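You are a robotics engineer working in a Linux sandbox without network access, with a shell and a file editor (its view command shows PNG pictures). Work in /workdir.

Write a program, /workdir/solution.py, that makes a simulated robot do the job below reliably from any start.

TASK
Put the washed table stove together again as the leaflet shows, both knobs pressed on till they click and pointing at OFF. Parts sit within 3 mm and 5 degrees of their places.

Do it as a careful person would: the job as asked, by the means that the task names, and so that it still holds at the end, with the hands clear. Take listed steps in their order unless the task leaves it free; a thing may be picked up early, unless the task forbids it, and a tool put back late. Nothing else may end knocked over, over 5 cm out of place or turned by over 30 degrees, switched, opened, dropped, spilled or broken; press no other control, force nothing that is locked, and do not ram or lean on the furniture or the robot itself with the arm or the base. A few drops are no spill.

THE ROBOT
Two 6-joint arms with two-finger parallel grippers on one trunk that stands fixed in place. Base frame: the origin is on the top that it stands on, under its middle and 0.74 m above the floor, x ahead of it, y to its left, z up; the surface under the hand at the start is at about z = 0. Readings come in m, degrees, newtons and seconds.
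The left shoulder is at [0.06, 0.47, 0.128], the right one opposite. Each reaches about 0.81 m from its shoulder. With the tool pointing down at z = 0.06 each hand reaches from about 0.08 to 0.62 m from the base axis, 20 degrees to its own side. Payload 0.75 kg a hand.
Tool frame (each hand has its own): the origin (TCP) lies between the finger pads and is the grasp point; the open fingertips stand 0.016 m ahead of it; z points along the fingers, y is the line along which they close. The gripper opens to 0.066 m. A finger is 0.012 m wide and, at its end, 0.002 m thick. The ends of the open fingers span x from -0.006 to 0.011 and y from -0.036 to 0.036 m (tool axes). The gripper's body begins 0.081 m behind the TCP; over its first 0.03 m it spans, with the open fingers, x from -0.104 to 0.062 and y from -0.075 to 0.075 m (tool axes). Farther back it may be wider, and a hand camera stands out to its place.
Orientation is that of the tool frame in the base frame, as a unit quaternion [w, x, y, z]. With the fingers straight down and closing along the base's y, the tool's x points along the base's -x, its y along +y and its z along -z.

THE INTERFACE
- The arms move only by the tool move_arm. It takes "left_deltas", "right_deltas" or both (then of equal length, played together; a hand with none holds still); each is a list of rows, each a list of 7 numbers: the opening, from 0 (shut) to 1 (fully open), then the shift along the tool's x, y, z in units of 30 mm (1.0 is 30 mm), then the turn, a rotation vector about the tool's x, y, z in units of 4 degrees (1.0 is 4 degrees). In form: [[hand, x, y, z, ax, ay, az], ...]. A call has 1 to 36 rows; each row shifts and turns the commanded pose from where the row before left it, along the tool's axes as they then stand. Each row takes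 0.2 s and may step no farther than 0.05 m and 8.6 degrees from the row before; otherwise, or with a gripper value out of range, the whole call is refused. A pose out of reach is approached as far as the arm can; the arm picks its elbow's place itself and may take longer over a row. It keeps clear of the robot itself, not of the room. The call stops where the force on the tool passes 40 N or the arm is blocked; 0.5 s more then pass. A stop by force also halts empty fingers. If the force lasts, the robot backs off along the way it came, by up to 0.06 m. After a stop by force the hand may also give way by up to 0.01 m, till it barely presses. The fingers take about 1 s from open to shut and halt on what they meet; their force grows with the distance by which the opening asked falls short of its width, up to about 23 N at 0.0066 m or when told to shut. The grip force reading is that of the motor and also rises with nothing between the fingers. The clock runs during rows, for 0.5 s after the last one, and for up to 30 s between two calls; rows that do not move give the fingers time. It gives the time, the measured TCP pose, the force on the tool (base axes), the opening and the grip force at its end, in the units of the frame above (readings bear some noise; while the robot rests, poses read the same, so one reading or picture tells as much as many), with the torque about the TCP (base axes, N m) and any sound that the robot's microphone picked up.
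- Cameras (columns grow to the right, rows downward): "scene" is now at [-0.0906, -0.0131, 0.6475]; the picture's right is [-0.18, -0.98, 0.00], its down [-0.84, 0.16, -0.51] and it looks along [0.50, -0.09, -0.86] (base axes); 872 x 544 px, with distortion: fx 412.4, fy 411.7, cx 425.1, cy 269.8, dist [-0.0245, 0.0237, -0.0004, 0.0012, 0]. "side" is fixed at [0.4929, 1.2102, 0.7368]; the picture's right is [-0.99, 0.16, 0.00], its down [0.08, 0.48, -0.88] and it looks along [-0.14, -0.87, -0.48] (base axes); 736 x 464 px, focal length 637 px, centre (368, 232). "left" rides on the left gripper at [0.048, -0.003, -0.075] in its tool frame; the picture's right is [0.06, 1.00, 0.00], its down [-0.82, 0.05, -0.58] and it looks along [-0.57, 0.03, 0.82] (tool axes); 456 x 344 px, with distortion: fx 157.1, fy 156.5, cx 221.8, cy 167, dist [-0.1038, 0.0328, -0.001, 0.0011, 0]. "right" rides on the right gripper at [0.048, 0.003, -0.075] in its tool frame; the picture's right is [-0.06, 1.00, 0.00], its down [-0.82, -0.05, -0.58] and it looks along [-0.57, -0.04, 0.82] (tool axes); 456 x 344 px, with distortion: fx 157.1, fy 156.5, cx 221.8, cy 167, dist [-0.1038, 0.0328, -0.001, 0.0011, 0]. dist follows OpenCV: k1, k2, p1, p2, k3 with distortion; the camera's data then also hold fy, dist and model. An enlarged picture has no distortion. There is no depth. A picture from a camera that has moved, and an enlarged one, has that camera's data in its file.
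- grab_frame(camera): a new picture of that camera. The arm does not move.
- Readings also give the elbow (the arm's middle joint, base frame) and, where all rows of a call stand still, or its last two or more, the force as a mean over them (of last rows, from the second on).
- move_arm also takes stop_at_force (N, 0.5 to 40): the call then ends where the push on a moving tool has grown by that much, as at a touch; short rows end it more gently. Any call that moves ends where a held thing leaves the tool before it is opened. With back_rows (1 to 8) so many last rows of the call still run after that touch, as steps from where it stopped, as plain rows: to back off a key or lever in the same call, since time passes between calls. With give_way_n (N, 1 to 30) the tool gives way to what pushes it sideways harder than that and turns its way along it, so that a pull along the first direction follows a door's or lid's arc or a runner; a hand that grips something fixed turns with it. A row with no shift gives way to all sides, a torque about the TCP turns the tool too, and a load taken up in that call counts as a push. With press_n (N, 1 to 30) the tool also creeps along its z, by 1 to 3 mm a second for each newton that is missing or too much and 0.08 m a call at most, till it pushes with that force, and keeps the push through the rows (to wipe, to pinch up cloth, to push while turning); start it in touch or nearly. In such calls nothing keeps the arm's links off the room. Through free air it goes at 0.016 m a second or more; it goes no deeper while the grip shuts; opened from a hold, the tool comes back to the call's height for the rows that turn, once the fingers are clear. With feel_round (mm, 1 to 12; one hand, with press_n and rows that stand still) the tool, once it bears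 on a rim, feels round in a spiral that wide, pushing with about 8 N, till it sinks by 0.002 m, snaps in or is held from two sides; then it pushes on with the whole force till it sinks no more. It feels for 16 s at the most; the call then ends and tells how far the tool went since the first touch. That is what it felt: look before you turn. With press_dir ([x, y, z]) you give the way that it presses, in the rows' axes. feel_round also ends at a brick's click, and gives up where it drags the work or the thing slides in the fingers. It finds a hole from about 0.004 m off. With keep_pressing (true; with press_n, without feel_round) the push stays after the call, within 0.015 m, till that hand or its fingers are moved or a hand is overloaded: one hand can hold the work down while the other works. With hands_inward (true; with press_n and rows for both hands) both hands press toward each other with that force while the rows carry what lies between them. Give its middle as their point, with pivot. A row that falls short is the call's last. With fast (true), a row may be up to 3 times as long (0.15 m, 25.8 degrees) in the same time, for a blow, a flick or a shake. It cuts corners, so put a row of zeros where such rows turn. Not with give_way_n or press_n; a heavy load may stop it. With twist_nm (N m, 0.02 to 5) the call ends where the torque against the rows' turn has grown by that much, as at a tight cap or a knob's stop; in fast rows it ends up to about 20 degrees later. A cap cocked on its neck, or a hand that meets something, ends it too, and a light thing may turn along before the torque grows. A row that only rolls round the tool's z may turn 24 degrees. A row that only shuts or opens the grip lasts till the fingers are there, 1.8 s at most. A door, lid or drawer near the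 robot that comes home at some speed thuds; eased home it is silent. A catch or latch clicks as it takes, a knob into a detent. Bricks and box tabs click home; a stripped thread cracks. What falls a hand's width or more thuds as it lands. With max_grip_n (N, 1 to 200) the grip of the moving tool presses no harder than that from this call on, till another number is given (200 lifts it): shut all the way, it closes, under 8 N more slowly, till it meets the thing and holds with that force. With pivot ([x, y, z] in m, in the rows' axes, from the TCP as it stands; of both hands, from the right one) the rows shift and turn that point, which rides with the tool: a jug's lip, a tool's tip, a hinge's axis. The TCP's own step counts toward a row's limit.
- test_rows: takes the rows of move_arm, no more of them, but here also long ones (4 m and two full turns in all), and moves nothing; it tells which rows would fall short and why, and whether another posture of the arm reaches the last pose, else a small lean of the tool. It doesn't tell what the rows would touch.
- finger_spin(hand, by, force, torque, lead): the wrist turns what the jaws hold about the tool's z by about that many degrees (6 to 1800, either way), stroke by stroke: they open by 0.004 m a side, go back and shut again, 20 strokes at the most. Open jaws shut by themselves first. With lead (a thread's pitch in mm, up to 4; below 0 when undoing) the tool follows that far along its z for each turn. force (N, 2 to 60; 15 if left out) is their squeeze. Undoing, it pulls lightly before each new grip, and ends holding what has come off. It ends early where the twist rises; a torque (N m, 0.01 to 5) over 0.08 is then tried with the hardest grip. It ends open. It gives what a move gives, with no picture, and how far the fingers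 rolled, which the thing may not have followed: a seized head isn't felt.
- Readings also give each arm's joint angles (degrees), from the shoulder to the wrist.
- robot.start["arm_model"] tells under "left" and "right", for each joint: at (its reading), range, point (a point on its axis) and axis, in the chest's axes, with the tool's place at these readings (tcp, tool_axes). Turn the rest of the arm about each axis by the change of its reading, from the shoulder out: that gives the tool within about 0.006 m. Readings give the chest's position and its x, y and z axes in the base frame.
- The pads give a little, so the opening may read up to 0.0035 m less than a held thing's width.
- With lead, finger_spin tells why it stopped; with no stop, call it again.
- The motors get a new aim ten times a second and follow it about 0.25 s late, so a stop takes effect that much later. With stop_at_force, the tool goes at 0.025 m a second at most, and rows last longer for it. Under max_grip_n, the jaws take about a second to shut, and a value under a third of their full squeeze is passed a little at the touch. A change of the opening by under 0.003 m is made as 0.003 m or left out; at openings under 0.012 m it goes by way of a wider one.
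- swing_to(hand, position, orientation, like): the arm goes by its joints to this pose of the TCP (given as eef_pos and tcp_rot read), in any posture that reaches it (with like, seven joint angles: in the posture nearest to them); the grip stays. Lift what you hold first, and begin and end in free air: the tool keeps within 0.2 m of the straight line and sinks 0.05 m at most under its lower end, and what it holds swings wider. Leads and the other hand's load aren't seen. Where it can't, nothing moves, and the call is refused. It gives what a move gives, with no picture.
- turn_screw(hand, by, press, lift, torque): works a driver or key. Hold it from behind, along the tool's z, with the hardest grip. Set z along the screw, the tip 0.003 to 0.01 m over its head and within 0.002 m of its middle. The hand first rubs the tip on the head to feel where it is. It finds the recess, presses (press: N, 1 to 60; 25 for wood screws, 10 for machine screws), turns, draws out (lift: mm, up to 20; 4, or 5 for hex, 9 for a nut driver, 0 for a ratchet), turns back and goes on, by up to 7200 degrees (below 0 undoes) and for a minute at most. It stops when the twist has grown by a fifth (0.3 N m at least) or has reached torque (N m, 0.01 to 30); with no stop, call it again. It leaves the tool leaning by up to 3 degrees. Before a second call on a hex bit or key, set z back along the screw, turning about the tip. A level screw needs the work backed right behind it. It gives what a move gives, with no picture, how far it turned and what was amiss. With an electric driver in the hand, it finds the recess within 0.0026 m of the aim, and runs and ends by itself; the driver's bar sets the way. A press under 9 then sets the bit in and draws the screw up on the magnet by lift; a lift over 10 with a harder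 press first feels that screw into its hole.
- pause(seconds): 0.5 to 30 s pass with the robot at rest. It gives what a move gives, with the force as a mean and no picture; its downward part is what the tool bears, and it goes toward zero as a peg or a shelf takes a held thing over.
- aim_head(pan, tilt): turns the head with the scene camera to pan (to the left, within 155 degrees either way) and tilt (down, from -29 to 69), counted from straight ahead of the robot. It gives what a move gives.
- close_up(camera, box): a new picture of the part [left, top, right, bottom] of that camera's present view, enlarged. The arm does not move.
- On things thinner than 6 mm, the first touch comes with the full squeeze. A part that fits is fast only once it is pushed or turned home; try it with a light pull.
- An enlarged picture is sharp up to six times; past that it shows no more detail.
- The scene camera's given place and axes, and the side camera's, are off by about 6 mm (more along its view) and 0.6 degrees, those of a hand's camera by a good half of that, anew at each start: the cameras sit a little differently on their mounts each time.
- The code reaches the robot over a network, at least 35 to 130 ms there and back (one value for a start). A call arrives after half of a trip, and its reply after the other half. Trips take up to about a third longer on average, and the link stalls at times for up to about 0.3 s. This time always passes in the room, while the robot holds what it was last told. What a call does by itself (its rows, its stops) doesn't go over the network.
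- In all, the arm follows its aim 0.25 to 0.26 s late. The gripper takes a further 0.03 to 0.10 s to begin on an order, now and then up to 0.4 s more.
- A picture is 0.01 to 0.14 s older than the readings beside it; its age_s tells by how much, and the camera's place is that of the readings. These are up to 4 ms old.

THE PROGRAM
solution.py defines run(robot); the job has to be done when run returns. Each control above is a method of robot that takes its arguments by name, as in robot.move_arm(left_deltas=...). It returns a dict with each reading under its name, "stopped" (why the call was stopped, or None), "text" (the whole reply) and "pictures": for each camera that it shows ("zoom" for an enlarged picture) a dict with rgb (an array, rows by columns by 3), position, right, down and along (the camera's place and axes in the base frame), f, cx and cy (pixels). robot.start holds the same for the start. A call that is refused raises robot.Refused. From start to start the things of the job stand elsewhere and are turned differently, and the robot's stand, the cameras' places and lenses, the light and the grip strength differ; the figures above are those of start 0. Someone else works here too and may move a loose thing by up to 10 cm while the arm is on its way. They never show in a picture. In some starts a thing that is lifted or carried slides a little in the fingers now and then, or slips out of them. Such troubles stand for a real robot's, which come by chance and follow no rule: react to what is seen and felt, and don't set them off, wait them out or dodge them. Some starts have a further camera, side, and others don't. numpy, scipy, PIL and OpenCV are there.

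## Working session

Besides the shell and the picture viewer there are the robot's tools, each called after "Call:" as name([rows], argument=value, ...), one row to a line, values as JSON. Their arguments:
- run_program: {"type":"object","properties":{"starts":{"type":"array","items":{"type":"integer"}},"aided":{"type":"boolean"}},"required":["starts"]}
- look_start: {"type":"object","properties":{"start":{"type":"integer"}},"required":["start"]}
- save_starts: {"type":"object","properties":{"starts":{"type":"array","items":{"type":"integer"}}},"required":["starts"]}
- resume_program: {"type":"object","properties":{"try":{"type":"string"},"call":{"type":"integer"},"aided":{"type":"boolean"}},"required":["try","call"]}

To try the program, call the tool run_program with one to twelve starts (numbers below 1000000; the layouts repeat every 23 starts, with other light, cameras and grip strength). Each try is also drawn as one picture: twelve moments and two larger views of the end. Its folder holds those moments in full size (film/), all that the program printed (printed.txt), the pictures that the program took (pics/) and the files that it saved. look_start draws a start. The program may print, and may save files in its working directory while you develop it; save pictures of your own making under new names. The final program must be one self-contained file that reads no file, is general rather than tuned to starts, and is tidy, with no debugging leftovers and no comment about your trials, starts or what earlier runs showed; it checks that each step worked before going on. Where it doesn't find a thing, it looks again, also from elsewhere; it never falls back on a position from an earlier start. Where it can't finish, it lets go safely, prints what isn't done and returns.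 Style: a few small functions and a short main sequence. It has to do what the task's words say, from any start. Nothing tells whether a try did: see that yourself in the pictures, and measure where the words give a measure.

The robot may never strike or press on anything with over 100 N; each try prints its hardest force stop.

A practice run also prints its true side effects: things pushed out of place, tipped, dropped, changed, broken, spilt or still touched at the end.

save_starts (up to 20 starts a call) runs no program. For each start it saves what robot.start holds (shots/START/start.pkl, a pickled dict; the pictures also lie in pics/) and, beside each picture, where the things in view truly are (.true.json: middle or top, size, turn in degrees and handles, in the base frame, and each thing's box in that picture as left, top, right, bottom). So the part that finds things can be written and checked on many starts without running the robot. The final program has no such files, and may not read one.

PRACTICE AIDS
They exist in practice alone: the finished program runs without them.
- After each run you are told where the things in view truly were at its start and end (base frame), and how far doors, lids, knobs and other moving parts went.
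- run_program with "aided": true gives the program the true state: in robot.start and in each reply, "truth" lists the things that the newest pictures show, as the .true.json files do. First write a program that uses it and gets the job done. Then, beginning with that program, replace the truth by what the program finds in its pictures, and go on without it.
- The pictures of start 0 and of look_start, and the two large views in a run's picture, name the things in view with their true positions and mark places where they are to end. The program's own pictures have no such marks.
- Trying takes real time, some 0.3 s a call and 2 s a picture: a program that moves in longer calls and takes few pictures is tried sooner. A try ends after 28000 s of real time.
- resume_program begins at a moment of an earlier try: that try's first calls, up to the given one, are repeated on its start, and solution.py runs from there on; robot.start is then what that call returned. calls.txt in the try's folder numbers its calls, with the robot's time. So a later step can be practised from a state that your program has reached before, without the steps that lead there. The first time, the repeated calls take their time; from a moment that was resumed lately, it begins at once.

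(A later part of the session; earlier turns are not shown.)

```bash
cd /workdir && cat src/10_geometry.py src/20_shapes.py src/25_things.py
```

```text
"""Put the washed table stove together in the order of its leaflet.

The head camera finds the stove and the parts by their outlines. Each hand learns its true pose
from the stove's sockets, then measures every part before the grasp, in the fingers and on its seat.
Lengths are in metres, angles in degrees; poses are 4 x 4 matrices.
"""
import contextlib
import functools
import itertools
from dataclasses import dataclass

import cv2
import numpy as np
from numpy.linalg import inv, norm
from scipy.ndimage import binary_opening, label
from scipy.optimize import least_squares
from scipy.spatial import ConvexHull, KDTree
from scipy.spatial.transform import Rotation

MM = 0.001
UP = np.array([0.0, 0.0, 1.0])


class Trouble(Exception):
    """A step did not work out; it may be tried again."""


# ---------------------------------------------------------------- poses

def shift(x=0.0, y=0.0, z=0.0):
    pose = np.eye(4)
    pose[:3, 3] = x, y, z
    return pose


def turn(axis, angle):
    i, j = {"x": (1, 2), "y": (2, 0), "z": (0, 1)}[axis]
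    c, s = np.cos(np.radians(angle)), np.sin(np.radians(angle))
    pose = np.eye(4)
    pose[i, i], pose[i, j], pose[j, i], pose[j, j] = c, -s, s, c
    return pose


def twist(vector):
    """The pose(s) of six numbers: a shift in millimetres and a rotation vector in degrees."""
    vector = np.asarray(vector, float)
    pose = np.zeros(vector.shape[:-1] + (4, 4))
    pose[..., :3, :3] = Rotation.from_rotvec(vector[..., 3:], degrees=True).as_matrix()
    pose[..., :3, 3], pose[..., 3, 3] = vector[..., :3] * MM, 1
    return pose


def untwist(pose):
    angles = Rotation.from_matrix(pose[..., :3, :3]).as_rotvec(degrees=True)
    return np.concatenate([pose[..., :3, 3] / MM, angles], -1)


def carry(pose, points):
    return points @ np.swapaxes(pose[..., :3, :3], -1, -2) + pose[..., None, :3, 3]


def unit(vectors):
    return vectors / (norm(vectors, axis=-1, keepdims=True) + 1e-12)


def heading(pose):
    return np.degrees(np.arctan2(pose[1, 0], pose[0, 0]))


def tilt(pose):
    return np.degrees(np.arccos(np.clip(pose[2, 2], -1, 1)))


def level(pose, z):
    return shift(pose[0, 3], pose[1, 3], z) @ turn("z", heading(pose))


def down(x, y, z, yaw, lean=0):
    """The tool pointing down at a place, its fingers leaning toward the direction yaw."""
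    return shift(x, y, z) @ turn("z", yaw) @ turn("y", 180 - lean)


def raised(pose, height):
    return shift(z=height * MM) @ pose


def backed(tool, distance):
    return tool @ shift(z=-distance * MM)


def wrap(angle, period=360):
    return (angle + period / 2) % period - period / 2


def gap(a, b):
    """How far apart two poses are on the table's plan, in millimetres."""
    return norm((a - b)[:2, 3]) / MM


def surround(pose, radius, height):
    """Points round an upright cylinder that stands at the pose."""
    angles = np.linspace(0, 2 * np.pi, 12, endpoint=False)
    return carry(pose, np.array([(radius * np.cos(a), radius * np.sin(a), z) for a in angles for z in (0, height)]))


def grid(*axes):
    return np.stack(np.meshgrid(*axes, indexing="ij"), -1).reshape(-1, len(axes))


# ---------------------------------------------------------------- shapes

DARK, ANY, BRIGHT = 1, 0, -1


def edge_rows(points, along, face_a, face_b, radius, tone):
    """Samples of an edge between two faces that is rounded by radius, one row each."""
    vectors = np.broadcast_arrays(points, along, face_a, face_b)
    return np.column_stack([*vectors, np.tile([radius, tone], (len(points), 1))])


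def straight_edges(centre, half, radius, tone, axes):
    rows, eye = [], np.eye(3)
    for k, a, b in itertools.product(axes, (-1, 1), (-1, 1)):
        count = int(np.ceil(2 * half[k] / min(3 * MM, half.max() / 5)))
        steps = (np.arange(count) + 0.5) / max(count, 1) * 2 - 1
        face_a, face_b = a * eye[k - 1], b * eye[k - 2]
        points = centre + (face_a + face_b) * (half - radius) + np.outer(steps, eye[k] * half)
        rows.append(edge_rows(points, eye[k], face_a, face_b, radius, tone))
    return np.vstack(rows)


def block(centre, size, tone=ANY, radius=0.0):
    """A box with rounded edges (in millimetres): its edges and its distance function."""
    centre, half, radius = np.multiply(centre, MM), np.multiply(size, MM / 2), radius * MM

    def distance(points):
        out = np.abs(points - centre) - half + radius
        return norm(np.maximum(out, 0), axis=-1) + np.minimum(out.max(-1), 0) - radius

    return straight_edges(centre, half, radius, tone, [k for k in range(3) if size[k] > 2]), distance


def hull(corners, tone=ANY):
    """The convex body with these corners (in millimetres)."""
    solid, rows = ConvexHull(np.multiply(corners, MM)), []
    normals, limits = solid.equations[:, :3], solid.equations[:, 3]
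    for (face, corner), other in np.ndenumerate(solid.neighbors):
        if face < other and normals[face] @ normals[other] < 0.999:
            a, b = solid.points[np.delete(solid.simplices[face], corner)]
            points = np.linspace(a, b, int(norm(b - a) / (2 * MM)) + 3)[1:-1]
            rows.append(edge_rows(points, unit(b - a), normals[face], normals[other], 0, tone))
    return np.vstack(rows), lambda points: (points @ normals.T + limits).max(-1)


def lathe(section, at=(0, 0, 0), tone=ANY, radius=0.0):
    """A turned body with a convex section of (r, z) corners, anticlockwise, in millimetres."""
    section, at, radius = np.multiply(section, MM), np.multiply(at, MM), radius * MM
    sides = np.roll(section, -1, 0) - section
    normals = unit(sides[:, ::-1] * [1, -1])
    rows = []
    for corner, side, a, b in zip(section, sides, np.roll(normals, 1, 0), normals):
        if corner[0] > 0:
            core = corner - radius * (a + b) / (1 + a @ b)
            angles = np.linspace(0, 2 * np.pi, int(20 + corner[0] / MM * 1.2), endpoint=False)
            out = np.column_stack([np.cos(angles), np.sin(angles), 0 * angles])
            rows.append(edge_rows(at + out * core[0] + UP * core[1], np.cross(UP, out),
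                                  out * a[0] + UP * a[1], out * b[0] + UP * b[1], radius, tone))
        if b[0] > 0.999 and side[1] > 5 * MM:
            half = np.array([corner[0], corner[0], side[1] / 2 - radius])
            rows.append(straight_edges(at + UP * (corner[1] + side[1] / 2), half, corner[0], tone, [2]))
    walls = (section[:, 0] > 0) | (sides[:, 0] != 0)
    normals, limits = normals[walls], (normals * section).sum(1)[walls]

    def distance(points):
        local = points - at
        flat = np.stack([np.hypot(local[..., 0], local[..., 1]), local[..., 2]], -1)
        return (flat @ normals.T - limits).max(-1) + 0.3 * radius

    return np.vstack(rows), distance


def tube(inner, outer, low, high, at=(0, 0, 0), tone=ANY, radius=0.0):
    return lathe([(inner, low), (outer, low), (outer, high), (inner, high)], at, tone, radius)


class Shape:
    """A rigid thing made of pieces; its origin is the middle of its foot."""

    def __init__(self, *pieces):
        self.edges = np.vstack([edges for edges, _ in pieces])
        self.solids = [distance for _, distance in pieces]
        self.reach = (norm(self.edges[:, :2], axis=1) + self.edges[:, 12]).max()
        self.low = (self.edges[:, :3] - self.edges[:, 12:13]).min(0)
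        self.high = (self.edges[:, :3] + self.edges[:, 12:13]).max(0)

    def distance(self, points, far):
        """How far the points are from it; far stands for any greater distance."""
        near = ((points > self.low - far) & (points < self.high + far)).all(-1)
        distances = np.full(near.shape, far)
        if near.any():
            distances[near] = np.min([solid(points[near]) for solid in self.solids], axis=0)
        return np.minimum(distances, far)

    def placed(self, pose):
        """The shape as a piece of a larger one that is only looked at, standing in it at that pose."""
        edges = self.edges.copy()
        edges[:, :12] = (edges[:, :12].reshape(-1, 4, 3) @ pose[:3, :3].T).reshape(-1, 12)
        edges[:, :3] += pose[:3, 3]
        return edges, lambda points: self.distance(carry(inv(pose), points), 3 * MM)

    def hides(self, points, eye, margin=-0.25 * MM):
        """Which of the points it hides from the eye."""
        steps = np.r_[0.7, 1.5:12:1.5, 12:min(norm(eye - points, axis=1).max(initial=0) / MM, 300):2.5] * MM
        rays = points[:, None] + steps[:, None] * unit(eye - points)[:, None]
        return (self.distance(rays, 2 * MM)[:, 3 * (margin > 0):] < margin).any(1)

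    def outline(self, eye):
        """The edges seen from the eye: points, directions along and out of them, and tones."""
        core, along, a, b, radius, tone = np.split(self.edges, [3, 6, 9, 12, 13], axis=1)
        sight = eye - core
        front_a, front_b = (a * sight).sum(1) > 0, (b * sight).sum(1) > 0
        out = unit(np.cross(along, sight))
        out *= np.where((out * (a + b)).sum(1, keepdims=True) > 0, 1, -1)
        crease = front_a & front_b & (radius[:, 0] == 0) & (tone[:, 0] == ANY)
        seen = np.flatnonzero((front_a != front_b) | crease)
        points = core + out * radius
        seen = seen[~self.hides(points[seen], eye)]
        return points[seen], along[seen], out[seen], tone[seen, 0]


TOP = 60
BURNERS = [(-93, 43, TOP), (93, 43, TOP)]
SPINDLES = [(-93, -85, TOP), (93, -85, TOP)]
LEGS = list(itertools.product((-66, 66), repeat=2))
FINGER = [[(16, -1.85, 8.15, 0.2, 2.3), (-34, -19.5, 18.5, 5.2, 22.4)],
          [(-30, -17, 17, 5, 21), (-45, -23, 24, 6.5, 30), (-81, -34, 24, 10, 42)]]


@functools.cache
def fingers(width):
    """The two fingers in the tool's axes, from sections of (z, x from, x to, y from, y to)."""
    return Shape(*[hull([(x, side * (width / MM / 2 + y), z) for z, *spans in sections
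                         for x in spans[:2] for y in spans[2:]], DARK)
                   for side in (-1, 1) for sections in FINGER])


def stove_shape():
    pieces = []
    for (x, y, z), stub, spindle in zip(BURNERS, (21, 15), SPINDLES):
        pieces += [tube(5, 8.8, 0, 4.5, (x + dx, y + dy, z), DARK) for dx, dy in LEGS]
        pieces += [tube(0, 24.8, 0, 4.8, (x, y, z), DARK, 1.5), tube(0, stub, 4.8, 18.1, (x, y, z), DARK, 2.5),
                   tube(0, stub - 4, 18.1, 18.2, (x, y, z), DARK),
                   tube(0, 10, 0, 9, spindle, DARK, 2), tube(0, 3, 9, 20.3, spindle, ANY, 1.5)]
    return Shape(*pieces)


def stand_shape():
    pieces = [tube(0, 3.8, 0, 16, (x, y, 0), DARK, 1) for x, y in LEGS]
    for axis, side in itertools.product((1, -1), repeat=2):
        for out, z, size in ((66, 19.6, (6.8, 139, 7.6)), (66, 32, (6.8, 6.8, 18)), (46, 44.3, (47, 6.8, 6.8))):
            pieces.append(block((*(side * out, 0)[::axis], z), (*size[:2][::axis], size[2]), DARK, 1))
    return Shape(*pieces)


def crown_shape(r):
    return Shape(lathe([(0, 0), (r - 2.3, 0), (r, 17.6), (0, 17.6)]),
                 lathe([(0, 17.4), (r - 6.1, 17.7), (0, 17.8)], tone=DARK),
                 lathe([(0, 15), (r - 8, 21), (0, 22)], tone=BRIGHT))


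def cap_shape(r):
    return Shape(lathe([(0, 0), (r, 0), (r, 7.6), (r / 2, 9.4), (0, 10)], tone=DARK, radius=1),
                 lathe([(0, 5), (r - 0.1, 7), (0, 7.1)], tone=DARK))


STOVE = stove_shape()
BODY = Shape(block((0, 5, 33.5), (380, 260, 52), BRIGHT, 8))
LEAFLET = Shape(hull([(x, y, z) for x in (-210, 210) for y, z in ((-96, 0), (96, 0), (55, 265))]))
DISH = Shape(tube(25.2, 48.8, 0, 3), lathe([(48.8, 3), (48.8, 0.01), (49.5, 0), (56, 14), (52.5, 14)]))
BEZEL = Shape(lathe([(10.5, 0), (23, 0), (22.5, 8.5), (10.5, 8.3)]))
KNOB = Shape(tube(0, 18.1, 0, 11, tone=DARK, radius=0.3), tube(0, 18.04, 11, 11.1),
             block((0, 0, 17.35), (11.3, 34.6, 20.7), DARK, 3), block((0, 8.05, 27.8), (3.24, 13.3, 0.3), BRIGHT))
POINTER = grid([0], np.arange(4, 13), [27.9]) * MM


# ---------------------------------------------------------------- parts and their grasps

@dataclass(eq=False)
class Grasp:
    """The tool's pose in a part's axes, the part's width there, and how much the planner dislikes it."""
    tool: np.ndarray
    width: float
    opening: float
    cost: float


def pinches(tips, width, spare, yaws=(0,), leans=(0, 15, 28, 38, 48, -15, -28, -38), at=(0, 0), roll=0):
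    """Grasps with the fingertips at that height (in millimetres), leaning about the closing line."""
    grasps = []
    for yaw, lean in itertools.product(yaws, leans):
        z = tips + 10 * np.cos(np.radians(lean)) + 5 * abs(np.sin(np.radians(lean)))
        tool = (shift(*np.multiply((*at, z), MM)) @ turn("z", yaw) @ turn("x", roll)
                @ turn("y", 180 - lean) @ shift(x=-3.2 * MM, z=-6 * MM))
        grasps.append(Grasp(tool, width * MM, min((width + spare) * MM, OPEN), abs(lean / 24) ** 3))
    return grasps


@dataclass(eq=False)
class Kind:
    """A sort of part. It looks alike after so many turns; it slides by lead onto its seats, down to height.

    A landmark, once seated, helps to tell where the stove is.
    """
    name: str
    shape: Shape
    turns: int
    grasps: list
    spots: list
    height: float
    lead: float
    landmark: bool = False

    def seats(self):
        return [shift(x * MM, y * MM, (z + self.height) * MM) for x, y, z in self.spots]


OPEN, ROUND = 0.066, 24
RIM = [grasp for side in (1, -1) for grasp in pinches(4, 3, 11, leans=(0,), at=(0, 54.2 * side), roll=-22 * side)]
KINDS = [
    Kind("drip dish", DISH, ROUND, RIM, BURNERS, 0, 18),
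    Kind("large burner crown", crown_shape(29), ROUND, pinches(3, 56, 20), BURNERS[:1], 10, 9),
    Kind("small burner crown", crown_shape(22), ROUND, pinches(3, 42, 20), BURNERS[1:], 10, 9),
    Kind("large flame cap", cap_shape(30), ROUND, pinches(-1.2, 60, 20), BURNERS[:1], 27, 6),
    Kind("small flame cap", cap_shape(23), ROUND, pinches(-1.2, 46, 20), BURNERS[1:], 27, 6),
    Kind("pan stand", stand_shape(), 4, pinches(36, 7, 20, (0, 180), (0, 15, 28), (30, 0)), BURNERS, 0, 5, True),
    Kind("knob bezel", BEZEL, ROUND, pinches(-1.2, 46, 20), SPINDLES, 0, 21, True),
    Kind("stove knob", KNOB, 1, pinches(14, 11, 20, (90, 270)) + pinches(14, 34.5, 20, (0, 180)), SPINDLES, 9, 13, True),
]


@dataclass(eq=False)
class Part:
    kind: Kind
    pose: np.ndarray
    seat: int = None
```

```bash
cd /workdir && cat src/30_view.py src/50_bench.py src/60_plan.py
```

```text
# ---------------------------------------------------------------- pictures

def camera_pose(picture):
    pose = shift(*picture["position"])
    axes = np.column_stack([picture["right"], picture["down"], picture["along"]])
    pose[:3, :3] = Rotation.from_matrix(axes).as_matrix()
    return pose


def zoom_box(lens, points):
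    """The part of a camera's whole picture that holds the points (given in its own axes)."""
    height, width = lens["rgb"].shape[:2]
    flat = np.clip(points[:, :2] / np.maximum(points[:, 2:], 0.02), -1.6, 1.6)
    r2 = (flat ** 2).sum(1, keepdims=True)
    k1, k2 = lens.get("dist", (0, 0))[:2]
    pixels = flat * (1 + k1 * r2 + k2 * r2 ** 2) * lens["f"] + [lens["cx"], lens["cy"]]
    size = np.array([width, height]) * np.clip((np.ptp(pixels, axis=0) / [width, height]).max(), 0.18, 0.9)
    corner = np.clip((pixels.min(0) + pixels.max(0) - size) / 2, 0, [width, height] - size)
    return [int(v) for v in (*corner, *(corner + size))]


class View:
    """An enlarged (so undistorted) picture, its camera's pose, and the things that block it."""

    def __init__(self, picture, pose, screens=()):
        self.pose, self.screens = pose, list(screens)
        self.focal, self.centre = picture["f"], np.array([picture["cx"], picture["cy"]])
        self.size = np.array(picture["rgb"].shape[1::-1])
        self.colour = cv2.GaussianBlur(picture["rgb"].astype(np.float32), (0, 0), 0.8)
        self.maps = {}

    def pixels(self, pose, points):
        local = carry(inv(self.pose) @ pose, points)
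        return local[..., :2] / np.maximum(local[..., 2:], 0.01) * self.focal + self.centre

    def shows(self, pixels, margin=3):
        return ((pixels > margin) & (pixels < self.size - 1 - margin)).all(-1)

    def scale(self, pose):
        """Pixels to a millimetre at that place."""
        return self.focal * MM / norm(pose[:3, 3] - self.pose[:3, 3])

    @staticmethod
    def sample(image, pixels):
        return cv2.remap(image, pixels.astype(np.float32), None, cv2.INTER_LINEAR, borderMode=cv2.BORDER_REPLICATE)

    def normals(self, pose, points, along, out):
        """Pixels of edge points, and the unit vectors across the edges that point outward."""
        pixels = self.pixels(pose, points)
        across = unit(self.pixels(pose, points + along * 0.1 * MM) - pixels)[..., ::-1] * [1, -1]
        outward = self.pixels(pose, points + out * 0.1 * MM) - pixels
        return pixels, across * np.sign((across * outward).sum(-1, keepdims=True))

    def outline(self, shape, pose):
        """The shape's edges that lie open to this view."""
        eye = self.pose[None, :3, 3]
        edges = shape.outline(carry(inv(pose), eye)[0])
        seen = self.shows(self.pixels(pose, edges[0]))
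        for screen, place in self.screens:
            points = carry(inv(place) @ pose, edges[0][seen])
            seen[seen] = ~screen.hides(points, carry(inv(place), eye)[0], 1.2 * MM)
        return [column[seen] for column in edges]

    def edge_map(self, blur):
        """Edge directions with and without their sign, evened out in strength and spread by blur."""
        blur = 2 ** (round(2 * np.log2(max(blur, 1))) / 2)
        if blur not in self.maps:
            shade = cv2.GaussianBlur(np.log(self.colour + 30), (0, 0), 0.5 + blur / 5)
            gx, gy = (cv2.Sobel(shade, -1, *order) * (1 + blur / 5) / 8 for order in ((1, 0), (0, 1)))
            power = (gx * gx + gy * gy).mean(2) + 0.03 ** 2
            layers = [gx.mean(2) / np.sqrt(power), gy.mean(2) / np.sqrt(power),
                      (gx * gx - gy * gy).mean(2) / power, (2 * gx * gy).mean(2) / power]
            self.maps[blur] = np.uint8(cv2.GaussianBlur(np.dstack(layers), (0, 0), blur) * 127 + 128.5)
        return self.maps[blur]

    def scores(self, edges, pose, guesses, blur, most=150):
        """How well the edges of a thing near pose match the picture at each guessed pose."""
        points, along, out, tone = (column[::len(edges[0]) // most + 1] for column in edges)
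        nx, ny = self.normals(pose, points, along, out)[1].T
        plain = (tone == ANY) & (np.mean(tone == ANY) > 0.45)
        weights = np.column_stack([nx * tone, ny * tone, (nx * nx - ny * ny) * plain, 2 * nx * ny * plain])
        found = self.sample(self.edge_map(blur), self.pixels(guesses, points)) - np.float32(128)
        return np.einsum("hnk,nk->h", found, weights) / len(points)

    def contrast(self, shape, pose):
        """How much darker the shape is than its surroundings, along its outline."""
        pixels, across = self.normals(pose, *self.outline(shape, pose)[:3])
        outside, inside = np.log(self.sample(self.colour, np.array([pixels + 2 * across, pixels - 2 * across])) + 30)
        return np.mean(outside - inside)

    def nearest_edges(self, pixels, across, tone, window):
        """For each expected edge: how far across the picture shows it, and whether it does."""
        steps = np.arange(-window - 1.5, window + 1.6, 0.5)
        strip = self.sample(self.colour, pixels[:, None] + steps[:, None] * across[:, None])
        change = (strip[:, 4:] - strip[:, :-4]) / (strip.mean(1, keepdims=True) + 30)
        strength = np.where(tone[:, None] == ANY, norm(change, axis=2) / 3 ** 0.5, change.mean(2) * tone[:, None])
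        steps, before, at, after = steps[3:-3], strength[:, :-2], strength[:, 1:-1], strength[:, 2:]
        peaks = (at >= before) & (at > after) & (at > 0.04)
        peak = (peaks * np.sqrt(np.abs(at)) * np.exp(-0.5 * (steps / window) ** 2)).argmax(1)
        before, at, after, found = (v[np.arange(len(peak)), peak] for v in (before, at, after, peaks))
        return steps[peak] + 0.25 * (before - after) / np.minimum(before - 2 * at + after, -1e-6), found


@dataclass
class Match:
    pose: np.ndarray
    share: float
    count: int


def best(matches):
    return max(matches, key=lambda match: match.share)


def hunt(view, shape, pose, spread):
    """A coarse search round pose; spread is its doubt in the shape's own axes (see twist)."""
    edges = view.outline(shape, pose)
    if len(edges[0]) < 12:
        return pose
    random, kept, spread = np.random.default_rng(0), np.zeros((1, 6)), np.array(spread, float)
    doubt = max(*spread[:3], *np.radians(spread[3:]) * shape.reach / MM) * view.scale(pose)
    for stage, count in enumerate((1500, 500, 400, 300, 300)):
        trials = np.vstack([kept, kept[np.arange(count) % len(kept)]
                            + random.normal(size=(count, 6)) * spread * 0.55 ** stage])
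        scores = view.scores(edges, pose, pose @ twist(trials), min(doubt / 3, 6) * 0.7 ** stage)
        kept = trials[np.argsort(-scores)[:8]]
    return pose @ twist(kept[0])


def refine(view, shape, pose, spread, prior=None):
    """Lay the shape's outline onto the picture's edges, staying within spread of the prior pose."""
    prior, spread = pose if prior is None else prior, np.maximum(spread, 1e-3)
    vector, share, count = untwist(inv(prior) @ pose), 0.0, 0
    for step, window in enumerate((5, 4, 3, 2, 2, 2)):
        if step % 3 == 0:
            points, along, out, tone = view.outline(shape, pose)
        if len(points) < 12:
            break
        pixels, across = view.normals(pose, points, along, out)
        gaps, found = view.nearest_edges(pixels, across, tone, window)
        slopes = ((view.pixels(prior @ twist(vector + np.eye(6) * 0.01), points) - pixels) * across).sum(2).T / 0.01
        change = np.zeros(6)
        for _ in range(4):
            weights = found / (1 + ((gaps - slopes @ change) / (window / 4)) ** 2)
            change = np.linalg.solve(slopes.T * weights @ slopes + np.diag(spread ** -2),
                                     slopes.T @ (weights * gaps) - vector / spread ** 2)
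        vector = vector + change
        pose = prior @ twist(vector)
        count = int((found & (np.abs(gaps - slopes @ change) < 1)).sum())
        share = count / len(points)
    return Match(pose, share, count)


def fit(view, shape, pose, spread):
    return refine(view, shape, hunt(view, shape, pose, spread), spread, pose)


# ---------------------------------------------------------------- the bench and the way through it

ROOMY, CLUTTER_HEIGHT = 25 * MM, 80 * MM
ARM_BASE = Shape(tube(0, 112, 0, 10), tube(0, 75, 0, 80), tube(0, 50, 80, 150), block((-125, 0, 30), (130, 92, 60)))
POLE = Shape(tube(0, 45, 0, 70), hull([(x - z / 4, y, z) for x in (-22, 22) for y in (-22, 22) for z in (0, 600)]))
CORNER = Shape(block((100, 700, 300), (200, 1400, 600)), block((-600, -100, 300), (1200, 200, 600)),
               block((-600, 0, 330), (1200, 100, 60)))


class Bench:
    """What is known of the table, and moves of the arms that keep clear of it all."""

    def __init__(self, robot):
        self.head, self.arms = Head(robot), [Arm(robot, side) for side in ("left", "right")]
        self.fixtures = [(POLE, np.eye(4))] + [(ARM_BASE, shift(*arm.shoulder[:2])) for arm in self.arms]
        self.stove, self.parts, self.doubts, self.setbacks = None, [], [], []
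        self.room, self.clutter = [], KDTree(np.zeros((0, 2)))

    def put_stove(self, pose):
        self.stove = level(pose, 0)
        for part in self.parts:
            if part.seat is not None:
                part.pose = self.stove @ part.kind.seats()[part.seat]

    def open_seats(self, kind):
        taken = [part.seat for part in self.parts if part.kind is kind]
        return [seat for seat in range(len(kind.spots)) if seat not in taken]

    def loose(self, kind):
        return [part for part in self.parts if part.kind is kind and part.seat is None]

    def missing(self, kind):
        return len(self.open_seats(kind)) - len(self.loose(kind))

    def built(self):
        """The shape of the stove with the parts that sit on it."""
        pieces = [STOVE.placed(np.eye(4))]
        for part in self.parts:
            if part.seat is not None:
                edges, solid = part.kind.shape.placed(part.kind.seats()[part.seat])
                pieces.append((edges if part.kind.landmark else edges[:0], solid))
        return Shape(*pieces)

    def screens(self, skip=None):
        """The things that may block a view."""
        return [(BODY, self.stove)] + [(part.kind.shape, part.pose) for part in self.parts if part is not skip]

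    def obstacles(self, skip):
        """Shapes with their poses and the margins that their uncertain places call for."""
        found = [(shape, pose, 5 * MM) for shape, pose in self.fixtures + self.room]
        if self.stove is not None:
            found.append((BODY, self.stove, -2 * MM))
            found.append((STOVE, self.stove, -2 * MM))
        return found + [(part.kind.shape, part.pose, (5 if part.seat is None else -2) * MM)
                        for part in self.parts if part is not skip]

    def clearance(self, arm, postures, opening, skip=None, load=None):
        """The least room round the arm, and round its fingers with the load's points, in each posture."""
        tips = fingers(round(opening, 3)).edges[::9, :3]
        if load is not None:
            tips = np.vstack([tips, load])
        groups = UPPER_BALLS, FOREARM_BALLS, np.vstack([HAND_BALLS, np.pad(tips, ((0, 0), (0, 1)))])
        frames = arm.origin @ np.array([arm.links(q + arm.offsets) for q in postures])
        upper, forearm, hand = (carry(frames[:, k], group[:, :3]) for k, group in enumerate(groups))
        own = norm(hand[:, :, None] - upper[:, None], axis=-1) - groups[2][:, 3:] - UPPER_BALLS[:, 3]
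        points = np.concatenate([upper[:, 2:], forearm, hand], 1)
        radii = np.vstack(groups)[2:, 3]
        room = points[..., 2] + 5 * MM
        for shape, pose, margin in self.obstacles(skip):
            room = np.minimum(room, shape.distance(carry(inv(pose), points), 0.075) - margin)
        aside = self.clutter.query(points[..., :2], distance_upper_bound=0.075)[0]
        clutter = np.hypot(aside, np.maximum(points[..., 2] - CLUTTER_HEIGHT, 0))
        room = np.minimum(room - radii, np.maximum(clutter - radii, MM))
        return np.column_stack([np.minimum(room[:, radii > 0].min(1), own.min((1, 2))), room[:, radii == 0].min(1)])

    def costs(self, arm, tools, opening, skip=None, load=None):
        """How awkward each row of tool poses is for the arm; infinite where it cannot take them."""
        postures = np.array([[arm.joints_for(tool) for tool in row] for row in tools])
        fits = ((postures > JOINT_LOW) & (postures < JOINT_HIGH)).all((1, 2))
        costs = np.full(len(tools), np.inf)
        if fits.any():
            q = postures[fits]
            room = self.clearance(arm, q.reshape(-1, 6), opening, skip, load).reshape(len(q), -1, 2)
            tight = (np.clip(1 - room / ROOMY, 0, 1) ** 2 * [6, 3] + np.where(room > 0, 0, np.inf)).sum(2)
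            elbow = np.maximum((60 - q[..., 2]) / 20, (q[..., 2] - 139) / 4).clip(0)
            strain = elbow ** 2 + (q[..., 3] / 40) ** 2 + (q[..., 5] / 150) ** 2
            costs[fits] = (tight + strain).mean(1)
        return costs

    def route(self, arm, goal):
        """The shortest free path to the goal's joint angles, directly or by way of raised postures."""
        load = None if arm.load is None else carry(arm.hold, arm.load.kind.shape.edges[::7, :3])
        opening, ends = max(arm.width, arm.opening), (arm.joints, goal)
        places = np.array([arm.tool_at(q)[:3, 3] for q in ends])
        slack = self.clearance(arm, ends, opening, arm.load, load) - MM

        @functools.cache
        def is_free(start, end):
            postures = np.linspace(start, end, 2 * len(arm.sweep(start, end)) + 1)
            away = norm(np.array([arm.tool_at(q)[:3, 3] for q in postures])[:, None] - places, axis=2)
            needed = np.minimum((slack + 0.1 * away[..., None]).min(1), 15 * MM)
            return np.all(self.clearance(arm, postures, opening, arm.load, load) > needed)

        def stops(near, far):
            poses = [down(arm.shoulder[0] + r, arm.shoulder[1], z, 0, lean)
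                     for r, lean in ((0.26, 0), (0.36, 0), (0.46, 0), (0.56, 20)) for z in (0.17, 0.24)]
            return [near] + [arm.inverse(pose) + (near + share * (far - near)) * [1, 0, 0, 0, 0, 1]
                             for pose in poses for share in (0, 0.4)]

        routes = [(ends[0], a, b, goal) for a in stops(*ends) for b in stops(*ends[::-1])]
        for route in sorted(routes, key=lambda route: norm(np.diff(route, axis=0) * [1, 1, 1, .5, .5, .2], axis=1).sum()):
            legs = [(tuple(a), tuple(b)) for a, b in zip(route, route[1:]) if a is not b]
            if all(is_free(*leg) for leg in legs):
                return [q for leg in legs for q in arm.sweep(*leg)]
        raise Trouble(f"the {arm.side} arm has no free way")

    def travel(self, arm, tool):
        arm.bias = np.zeros(6)
        arm.follow(self.route(arm, arm.joints_for(tool)))

    def park(self, arm):
        self.travel(arm, down(0.3, arm.shoulder[1] * 0.88, 0.36, 0))


# ---------------------------------------------------------------- planning

RELAY_COST = 5


@dataclass
class Move:
    """One arm takes a part with its tool at take (in the part's axes) and puts it at goal: a seat or the table."""
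    cost: float
    part: Part
    arm: Arm
    grasp: Grasp
    take: np.ndarray
    goal: np.ndarray
    seat: int = None


def grasp_costs(bench, part, pose, turns):
    """For each arm and grasp, a row of costs with the part at this pose in so many even turns."""
    table = []
    for arm, grasp in itertools.product(bench.arms, part.kind.grasps):
        tools = [pose @ turn("z", 360 * k / turns) @ grasp.tool for k in range(turns)]
        rows = [(tool, raised(tool, part.kind.lead + 20), arm.entry(tool)) for tool in tools]
        dislike = grasp.cost + bench.setbacks.count((arm, grasp)) ** 2
        table.append(bench.costs(arm, rows, grasp.opening, part) + dislike / 2)
    return np.array(table)


def best_move(bench, part, starts, ends, goal):
    totals, step = starts.min(1) + ends.min(1), 360 / part.kind.turns
    k = totals.argmin()
    arm, grasp = list(itertools.product(bench.arms, part.kind.grasps))[k]
    before, after = step * starts[k].argmin(), step * ends[k].argmin()
    return Move(totals[k], part, arm, grasp, turn("z", before) @ grasp.tool, goal @ turn("z", after - before))


def free_spots(bench, part):
    """A few clear places on the table that lie within the reach of both arms, if there are such."""
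    places = np.pad(grid(np.arange(0.12, 0.56, 0.02), np.arange(-0.4, 0.41, 0.02)), ((0, 0), (0, 1)))
    room = np.min([shape.distance(carry(inv(pose), places + 10 * MM * UP), 0.2)
                   for shape, pose, _ in bench.obstacles(part)], axis=0) - part.kind.shape.reach
    stretch = np.max([norm(places[:, :2] - arm.shoulder[:2], axis=1) for arm in bench.arms], axis=0)
    clear, spots = room > 0.015, []
    for place in places[clear][np.argsort((stretch - 2 * np.minimum(room, 0.05))[clear])]:
        if len(spots) < 5 and all(norm(place - spot[:3, 3]) > 0.06 for spot in spots):
            spots.append(shift(*place))
    return spots


def plan(bench, part, seat):
    """The next move toward a seat: straight there, or to a spot from where it is within reach."""
    turns, goal = part.kind.turns, bench.stove @ part.kind.seats()[seat]
    starts, ends = (grasp_costs(bench, part, pose, turns) for pose in (part.pose, goal))
    moves = [best_move(bench, part, starts, ends, goal)]
    moves[0].seat = seat
    for spot in free_spots(bench, part) if moves[0].cost > 1.5 * RELAY_COST else []:
        for k, costs in enumerate(grasp_costs(bench, part, spot, ROUND).reshape(len(starts), turns, -1).T):
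            moves.append(best_move(bench, part, starts, costs.T, spot @ turn("z", 360 * k / ROUND)))
            moves[-1].cost += (costs.min(0) + ends.min(1)).min() + RELAY_COST
    return min(moves, key=lambda move: move.cost)


def next_move(bench, kind):
    """Pair the loose parts of a kind with its open seats; begin with a part on the stove, else with the easiest."""
    parts, seats = bench.loose(kind), bench.open_seats(kind)
    pairings = [[plan(bench, *pair) for pair in zip(parts, order)] for order in itertools.permutations(seats, len(parts))]
    moves = min(pairings, key=lambda moves: sum(min(move.cost, 100) for move in moves))
    moves = [move for move in moves if move.cost < np.inf]
    if not moves:
        raise Trouble(f"no {kind.name} is in sight and within reach")
    return min(moves, key=lambda move: (move.part.pose[2, 3] < 0.03, move.cost))


def easiest(bench, arm, places, turns):
    """The place and turn in which the arm can best let go of its load, as it now sits in the fingers."""
    goals = [place @ turn("z", 360 * k / turns) for place in places for k in range(turns)]
    tools = [goal @ inv(arm.hold) for goal in goals]
    rows = [(raised(tool, 3), raised(tool, arm.load.kind.lead + 20), arm.entry(tool)) for tool in tools]
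    costs = bench.costs(arm, rows, min(arm.width + 14 * MM, OPEN), arm.load)
    if costs.min() == np.inf:
        raise Trouble(f"the {arm.load.kind.name} cannot be put there as it is held")
    return goals[costs.argmin()]
```

```bash
cd /workdir && cat src/70_skills.py src/80_survey.py src/90_main.py
```

```text
# ---------------------------------------------------------------- measuring with a hand's camera

def recognise(view, kind, pose, spread):
    """Match a part near the pose. A knob whose turn is in doubt is tried all round; its white line tells its way."""
    yaws = range(0, 180, 20) if kind.shape is KNOB and spread[5] > 5 else [0]
    spread = [*spread[:5], min(spread[5], np.degrees(spread[0] * MM / kind.shape.reach)) * (kind.turns != ROUND)]
    match = best([fit(view, kind.shape, pose @ turn("z", yaw), spread) for yaw in yaws])
    if kind.shape is KNOB:
        ends = [match.pose, match.pose @ turn("z", 180)]
        ahead, behind = view.sample(view.colour, view.pixels(np.array(ends), POINTER)).mean((1, 2))
        if behind > 1.15 * ahead:
            return refine(view, KNOB, ends[1], spread)
    return match


def measure(bench, arm, part, pose, *doubts, others=()):
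    """The pose of a part, or None. It is sought round the given pose with ever wider doubts, then round the others."""
    shape = part.kind.shape
    view = arm.look(surround(pose, shape.reach + (doubts[-1][0] * 1.5 + 3) * MM, shape.high[2]), bench.screens(part))
    matches = [recognise(view, part.kind, pose, spread) for spread in doubts]
    matches += [recognise(view, part.kind, other, doubts[-1]) for other in others]
    match = matches[np.argmax([match.share - 0.05 * min(k, 2.5) for k, match in enumerate(matches)])]
    return match.pose if match.share > (0.25 if part is arm.load else 0.35) else None


def measure_stove(bench, view):
    """The stove's pose in this view; the known one if too little of it is in sight."""
    shape = bench.built()
    sight = len(view.outline(shape, bench.stove)[0])
    match = fit(view, shape, bench.stove, (1.5, 1.5, 0.75, 0.3, 0.3, 0.3))
    if sight > 150 and match.share < 0.4:
        raise Trouble("the stove is not where it was")
    return match.pose if sight > 80 and match.share > 0.4 else bench.stove


def calibrate(bench, arm):
    """Learn the true pose of the arm and of its camera from a few views of the stove and the fingers over it."""
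    way, mounts, sightings = bench.stove[:2, 3] - arm.shoulder[:2], [], []
    bearing = np.degrees(np.arctan2(way[1], way[0]))
    for reach, z, roll, lean in ((0.40, 0.21, 0, 0), (0.48, 0.18, 70, 0), (0.50, 0.19, -50, 15)):
        place = arm.shoulder[:2] + unit(way) * min(reach, norm(way) - 0.02)
        bench.travel(arm, down(*place, z, bearing, lean) @ turn("z", roll))
        mounts += arm.find_fingers()
        arm.mount = max(mounts, key=lambda guess: guess[0])[1]
        view = arm.look(carry(bench.stove, STOVE.edges[::20, :3]))
        guesses = view.pose @ twist(grid([0], [0], [0], *[(-4, 0, 4)] * 3)) @ inv(view.pose) @ bench.stove
        match = best([fit(view, STOVE, guess, (6, 6, 4, 2, 2, 2)) for guess in guesses])
        if match.share > 0.55:
            sightings.append((arm.joints, bench.stove @ inv(match.pose) @ view.pose))
            arm.calibrate(sightings)
    bench.park(arm)
    if len(sightings) < 2:
        raise Trouble(f"the {arm.side} camera does not show the stove")


# ---------------------------------------------------------------- picking and placing

def approach(bench, move):
    """Bring the open fingers up to the part; tells whether it lies as the move was planned."""
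    arm, part, planned = move.arm, move.part, move.part.pose
    arm.grip(move.grasp.opening)
    bench.travel(arm, arm.entry(planned @ move.take))
    for near, far, distance in (((3, 3, 1, 0.5, 0.5, 4), (10, 10, 1.5, 1, 1, 12), 22),
                                ((1, 1, 0.7, 0.3, 0.3, 2), (3, 3, 2, 2, 2, 4), 9)):
        pose = measure(bench, arm, part, part.pose, near, far)
        if pose is None:
            bench.doubts.append((part.kind, planned))
            raise Trouble(f"the {part.kind.name} is not where it was")
        part.pose = pose
        if gap(pose, planned) > 8 or abs(heading(inv(planned) @ pose)) > 8:
            return False
        arm.glide(backed(pose @ move.take, distance), 12)
    return True


def pick(bench, move):
    arm, part = move.arm, move.part
    tool = part.pose @ move.take
    arm.glide(backed(tool, 3), 5)
    arm.glide(tool, 5, free=False)
    if norm((arm.tool - tool)[:3, 3]) > 6 * MM:
        raise Trouble(f"the fingers do not get down to the {part.kind.name}")
    arm.grip(0)
    if abs(arm.width - move.grasp.width) > 4 * MM:
        raise Trouble(f"the fingers missed the {part.kind.name}")
    arm.load, arm.hold = part, inv(arm.tool) @ part.pose
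    arm.hold[1, 3] = inv(move.take)[1, 3]
    arm.glide(raised(arm.tool, part.kind.lead + 20))
    check_hold(bench, arm, 1.5)
    arm.retreat(arm.entry(tool))


def check_hold(bench, arm, doubt=0.5):
    """Measure how the load sits in the fingers; tells whether it is tilted as before."""
    part, before, pinch = arm.load, arm.hold, shift(3 * MM, 0, 12 * MM)
    swung = [arm.tool @ pinch @ turn("y", angle) @ inv(pinch) @ before for angle in (-22, -11, 11, 22)]
    pose = measure(bench, arm, part, arm.tool @ before, np.multiply([1, 1, 1, 0.5, 0.5, 1], doubt),
                   (3, 3, 3, 0.5, 0.5, 1), (3, 3, 3, 4, 4, 4), others=swung)
    if pose is None:
        raise Trouble(f"the {part.kind.name} is not in the fingers as it was")
    part.pose, arm.hold = pose, inv(arm.tool) @ pose
    return tilt(inv(before) @ arm.hold) < 4


def line_up(bench, arm, goal):
    """Hold the load just over the goal on the stove; gives that goal as it is seen from close by."""
    part = arm.load
    arm.glide(raised(goal @ inv(arm.hold), part.kind.lead + 18), 12)
    view = arm.look(surround(goal, 0.11, 0), [(part.kind.shape, arm.tool @ arm.hold)])
    goal = measure_stove(bench, view) @ inv(bench.stove) @ goal
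    arm.glide(raised(goal @ inv(arm.hold), part.kind.lead + 8))
    return goal


def lower(arm, tool, start, end):
    """Go down from one height over the tool's pose to another; tells whether nothing stood in the way."""
    for height in np.linspace(start, end, int((start - end) / 4) + 2)[1:]:
        arm.glide(raised(tool, height), 2, free=False)
        if (arm.tool - tool)[2, 3] / MM > height + 5:
            return False
    return True


def press(arm, tool):
    """Push harder and harder until the knob snaps on; tells whether it did."""
    for depth in range(3, 45, 3):
        if "snap" in arm.reply["text"] or arm.reply[arm.side + "_ft_force"][2] > 30:
            break
        arm.glide(raised(tool, -depth), 50, free=False)
    return "snap" in arm.reply["text"]


def feel_in(arm, goal):
    """Lower the load to the goal; where it stands on an edge, try just beside. Tells whether it went home."""
    kind = arm.load.kind
    for aside, angle in ((0, 0), *((1.3, angle) for angle in range(0, 720, 144))):
        tool = shift(*turn("z", angle)[:2, 0] * aside * MM) @ goal @ inv(arm.hold)
        arm.glide(raised(tool, kind.lead + 2))
        if lower(arm, tool, kind.lead + 2, 0.5 if kind.shape is KNOB else -2.5):
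            home = kind.shape is not KNOB or press(arm, tool)
            arm.glide(tool, 50, free=False)
            return home
    return False


def let_go(arm, opening):
    arm.grip(opening)
    arm.load = None
    arm.retreat(backed(arm.tool, HOVER), 8)


def put_down(bench, arm, goal, opening):
    """Set the load down on the table."""
    part = arm.load
    bench.travel(arm, arm.entry(goal @ inv(arm.hold)))
    arm.glide(raised(goal @ inv(arm.hold), 12))
    lower(arm, goal @ inv(arm.hold), 12, -1)
    part.pose = goal
    let_go(arm, opening)


def seat(bench, move):
    """Put the load on its seat and see whether it sits there."""
    arm, part = move.arm, move.part
    for _ in range(4):
        goal = easiest(bench, arm, [move.goal], part.kind.turns)
        bench.travel(arm, arm.entry(goal @ inv(arm.hold)))
        if check_hold(bench, arm):
            goal = line_up(bench, arm, goal)
            if check_hold(bench, arm) and feel_in(arm, goal):
                break
            arm.retreat(raised(arm.tool, part.kind.lead + 10), 5)
    else:
        raise Trouble(f"the {part.kind.name} does not go onto its seat")
    let_go(arm, move.grasp.opening)
    pose = measure(bench, arm, part, goal, (0.7, 0.7, 0.5, 0.5, 0.5, 2), (2, 2, 1, 0.5, 0.5, 2), (4, 4, 3, 4, 4, 6))
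    part.pose = move.goal
    if pose is None:
        raise Trouble(f"the {part.kind.name} has left its seat")
    if np.all(np.abs(untwist(inv(goal) @ pose)) < (3, 3, 2.5, 4.5, 4.5, 4)):
        part.seat = move.seat
    else:
        part.pose = pose

# ---------------------------------------------------------------- the survey

CELL = np.array([0.26, 0.28])
CELLS = grid(0.34 + CELL[0] * np.arange(-1, 2), -0.07 + CELL[1] * np.arange(-2, 3))
SEARCH_ORDER = sorted(KINDS, key=lambda kind: -len(kind.shape.edges))


def patch(middle, size, step):
    """Places on the table, step millimetres apart."""
    return grid(*(np.arange(m - s / 2, m + s / 2, step * MM) for m, s in zip(middle, size)), [0.0])


def scan(view, shape, yaws, places, step, keep):
    """The best few matches of a shape that stands level on one of the places, turned by one of the yaws."""
    found, poses = [], []
    for yaw in yaws:
        pose = shift(*places.mean(0)) @ turn("z", yaw)
        guesses = np.tile(pose, (len(places), 1, 1))
        guesses[:, :3, 3] = places
        edges = shape.outline(carry(inv(pose), view.pose[None, :3, 3])[0])
        scores = view.scores(edges, pose, guesses, 0.55 * step * view.scale(pose), 60)
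        found += [(scores[k], guesses[k].copy()) for k in np.argsort(-scores)[:60]]
    for _, pose in sorted(found, key=lambda item: -item[0]):
        if len(poses) < keep and all(gap(pose, other) > 20 for other in poses):
            poses.append(pose)
    return [fit(view, shape, pose, (step / 2, step / 2, 0, 0, 0, np.ptp(yaws) / len(yaws) / 2)) for pose in poses]


def find_stove(bench):
    """Find the stove by its bright body and by what is on top of it."""
    shape = bench.built()
    for place in ((0.3, -0.07), (0.3, 0.15), (0.3, -0.3)):
        view = bench.head.look(patch(place, (0.7, 0.9), 50))
        bodies = scan(view, BODY, np.arange(0, 180, 5), patch(place, (0.4, 0.5), 12), 12, 3)
        stove = best([fit(view, shape, body.pose @ turn("z", flip), (side, side, 4, 0.4, 0.4, 1))
                      for body in bodies for flip in (0, 180) for side in (4, 9)])
        if stove.share > 0.5:
            return stove.pose
    raise Trouble("the stove is not to be seen")


def calibrate_head(bench):
    """Learn how the head's camera sits from views in which the stove must stand level in the same place."""
    stove, sightings = find_stove(bench), []
    for aside in ((0, 0), (-28, 8), (28, 8), (-24, -16), (24, -16)):
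        view = bench.head.look(surround(stove, 0.21, 0.08), aside=aside)
        match = fit(view, STOVE, stove, (8, 8, 6, 0.6, 0.6, 0.6))
        if match.share > 0.5:
            sightings.append((view.pose, inv(view.pose) @ match.pose))

    def misses(x):
        bench.head.mount, bench.stove = twist(x[:6]), level(stove, 0) @ twist([*x[6:8], 0, 0, 0, x[8]])
        errors = [untwist(inv(bench.stove) @ camera @ bench.head.mount @ seen) / [0.6, 0.6, 1, 0.15, 0.15, 0.08]
                  for camera, seen in sightings]
        return np.r_[np.ravel(errors), x / [4, 4, 7, 0.4, 0.4, 0.4, 50, 50, 5]]

    misses(least_squares(misses, np.zeros(9), loss="soft_l1").x)


def find_leaflet(head):
    view = head.look(surround(shift(0.66, -0.07), 0.4, 0.25))
    return best(scan(view, LEAFLET, np.arange(-102, -77, 3), patch((0.62, -0.07), (0.3, 0.6), 10), 10, 3)).pose


def map_room(bench, views):
    """Find the walls where the colour of wood ends, and other people's things where it is broken."""
    xs, ys = np.arange(0, 0.9, 0.005), np.arange(0.73, -0.87, -0.005)
    places = grid(xs, ys, [0.0])
    nearest, colours = norm(places[:, None, :2] - CELLS, axis=2).argmin(1), np.zeros(places.shape)
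    for k, view in enumerate(views):
        colours[nearest == k] = view.sample(view.colour, view.pixels(np.eye(4), places[nearest == k])[None])[0]
    warmth = np.log((colours[:, 0] + 8) / (colours[:, 2] + 8)).reshape(len(xs), len(ys))
    i = np.argmax(np.percentile(warmth[:-3] - warmth[3:], 60, axis=1) * (xs[:-3] > 0.5))
    j = np.argmax(np.percentile(warmth[:i, :-3] - warmth[:i, 3:], 60, axis=0) * (ys[:-3] < -0.4))
    bench.room = [(LEAFLET, find_leaflet(bench.head)), (CORNER, shift(xs[i], ys[j]))]
    other = np.zeros(warmth.shape, bool)
    other[:i, :j] = np.abs(warmth[:i, :j] - np.percentile(warmth[:i, :j], 70)) > 0.27
    patches = label(binary_opening(other, np.ones((4, 4))))[0].ravel()
    known = np.min([shape.distance(carry(inv(pose), places + 10 * MM * UP), 0.02)
                    for shape, pose, _ in bench.obstacles(None)], axis=0) < 0.01
    bench.clutter = KDTree(places[(patches > 0) & ~np.isin(patches, patches[known]), :2])


def vacant(bench, shape, places):
    """Which places are not taken by a part that is known already."""
    return np.all([norm(places[:, :2] - part.pose[:2, 3], axis=1) > 0.8 * (shape.high[0] + part.kind.shape.high[0])
                   for part in bench.parts if part.seat is None] + [np.ones(len(places))], axis=0)


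def candidates(bench, kind, view, cell):
    """The likeliest poses of a part in a cell, on the table or on the stove."""
    yaws = [0] if kind.turns == ROUND else np.arange(0, 360 / kind.turns, np.degrees(6 * MM / kind.shape.reach))
    places = patch(cell, CELL, 4)
    places[BODY.distance(carry(inv(bench.stove), places + 0.03 * UP), 0.01) < 0, 2] = TOP * MM
    places = places[vacant(bench, kind.shape, places)]
    seated = [part.pose for part in bench.parts if part.kind is kind and part.seat is not None]
    matches = scan(view, kind.shape, yaws, places, 4, 3) if len(places) else []
    return [match for match in matches if match.share > 0.3 and all(gap(match.pose, pose) > 20 for pose in seated)]


def find_parts(bench, kind, camera, sights):
    """Add the missing parts of a kind that these views of cells show and that a closer look bears out."""
    matches, checked = [match for view, cell in sights for match in candidates(bench, kind, view, cell)], []
    for match in sorted(matches, key=lambda match: -match.share):
        if len(checked) < bench.missing(kind) + 2 and all(gap(match.pose, other.pose) > 20 for other in checked):
            view = camera.look(surround(match.pose, kind.shape.reach + 0.02, kind.shape.high[2]), bench.screens())
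            checked.append(recognise(view, kind, match.pose, (3, 3, 1, 0.3, 0.3, 8)))
            checked[-1].share -= 0.15 * any(other is kind and gap(match.pose, pose) < 20 for other, pose in bench.doubts)
    for match in sorted(checked, key=lambda match: -match.share):
        if bench.missing(kind) and match.share > 0.5 and vacant(bench, kind.shape, match.pose[None, :3, 3])[0]:
            bench.parts.append(Part(kind, match.pose))


def survey(bench):
    """Find the stove, the loose parts and all that is in the way with the head's camera."""
    stove = level(find_stove(bench), 0)
    stove = fit(bench.head.look(surround(stove, 0.21, 0.08)), bench.built(), stove, (4, 4, 0.3, 0.1, 0.1, 0.5)).pose
    if gap(stove, bench.stove) > 2.5 or abs(heading(inv(bench.stove) @ stove)) > 0.7:
        bench.put_stove(stove)
    bench.parts = [part for part in bench.parts if part.seat is not None]
    views = [bench.head.look(patch(cell, CELL + 0.24, 40), bench.screens()) for cell in CELLS]
    for kind in SEARCH_ORDER:
        if bench.missing(kind):
            find_parts(bench, kind, bench.head, zip(views, CELLS))
    map_room(bench, views)


def search(bench, kind):
    """Look for missing parts from other sides, cell by cell, with the hands' cameras."""
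    for arm in bench.arms:
        for cell in CELLS[(CELLS[:, 1] > 0) == (arm.side == "left")]:
            tools = [down(*cell, 0.24, yaw) @ shift(x=0.2) for yaw in range(0, 360, 20)]
            costs = bench.costs(arm, [[tool] for tool in tools], OPEN)
            if bench.missing(kind) and costs.min() < np.inf:
                bench.travel(arm, tools[costs.argmin()])
                find_parts(bench, kind, arm, [(arm.look(patch(cell, CELL + 0.2, 40), bench.screens()), cell)])
        bench.park(arm)


# ---------------------------------------------------------------- the job

def withdraw(bench):
    """Bring both hands back up and out of the way; what a hand still holds is set down on the table."""
    for arm in bench.arms:
        if arm.load is not None and arm.width < 1 * MM:
            arm.load = None
        if arm.load is None:
            arm.grip(max(arm.opening, arm.width + 12 * MM))
        if arm.tool[2, 3] < CRUISE + 0.04:
            arm.retreat(arm.entry(arm.tool), 10)
        arm.anchor()
        if arm.load is not None:
            put_down(bench, arm, easiest(bench, arm, free_spots(bench, arm.load), ROUND), arm.width + 14 * MM)
        arm.grip(OPEN)
        bench.park(arm)


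def carry_out(bench, move):
    """Make the move; if it fails, its grasp is liked less from then on."""
    bench.setbacks.append((move.arm, move.grasp))
    if approach(bench, move):
        pick(bench, move)
        if move.seat is None:
            put_down(bench, move.arm, move.goal, move.grasp.opening)
        else:
            seat(bench, move)
    bench.setbacks.pop()
    move.arm.retreat(move.arm.entry(move.arm.tool, 0))
    bench.park(move.arm)


def assemble(bench, kind):
    """Put all parts of a kind on their seats; after a mishap, look at the whole table anew."""
    mishap = False
    for _ in range(12):
        try:
            if mishap:
                withdraw(bench)
                survey(bench)
            mishap = False
            if bench.missing(kind):
                search(bench, kind)
            if bench.open_seats(kind):
                carry_out(bench, next_move(bench, kind))
        except Trouble as trouble:
            print(f"Looking again: {trouble}.")
            mishap = True
        if not mishap and not bench.open_seats(kind):
            return
    raise Trouble(f"the {kind.name} could not be put on")


def run(robot):
    bench = Bench(robot)
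    try:
        withdraw(bench)
        calibrate_head(bench)
        survey(bench)
        for arm in bench.arms:
            calibrate(bench, arm)
        for kind in KINDS:
            assemble(bench, kind)
        print("The stove is put together.")
    except (Trouble, robot.Refused) as trouble:
        print(f"Stopped: {trouble}. Not put on:", ", ".join(kind.name for kind in KINDS if bench.open_seats(kind)))
        with contextlib.suppress(Trouble, robot.Refused):
            withdraw(bench)
```

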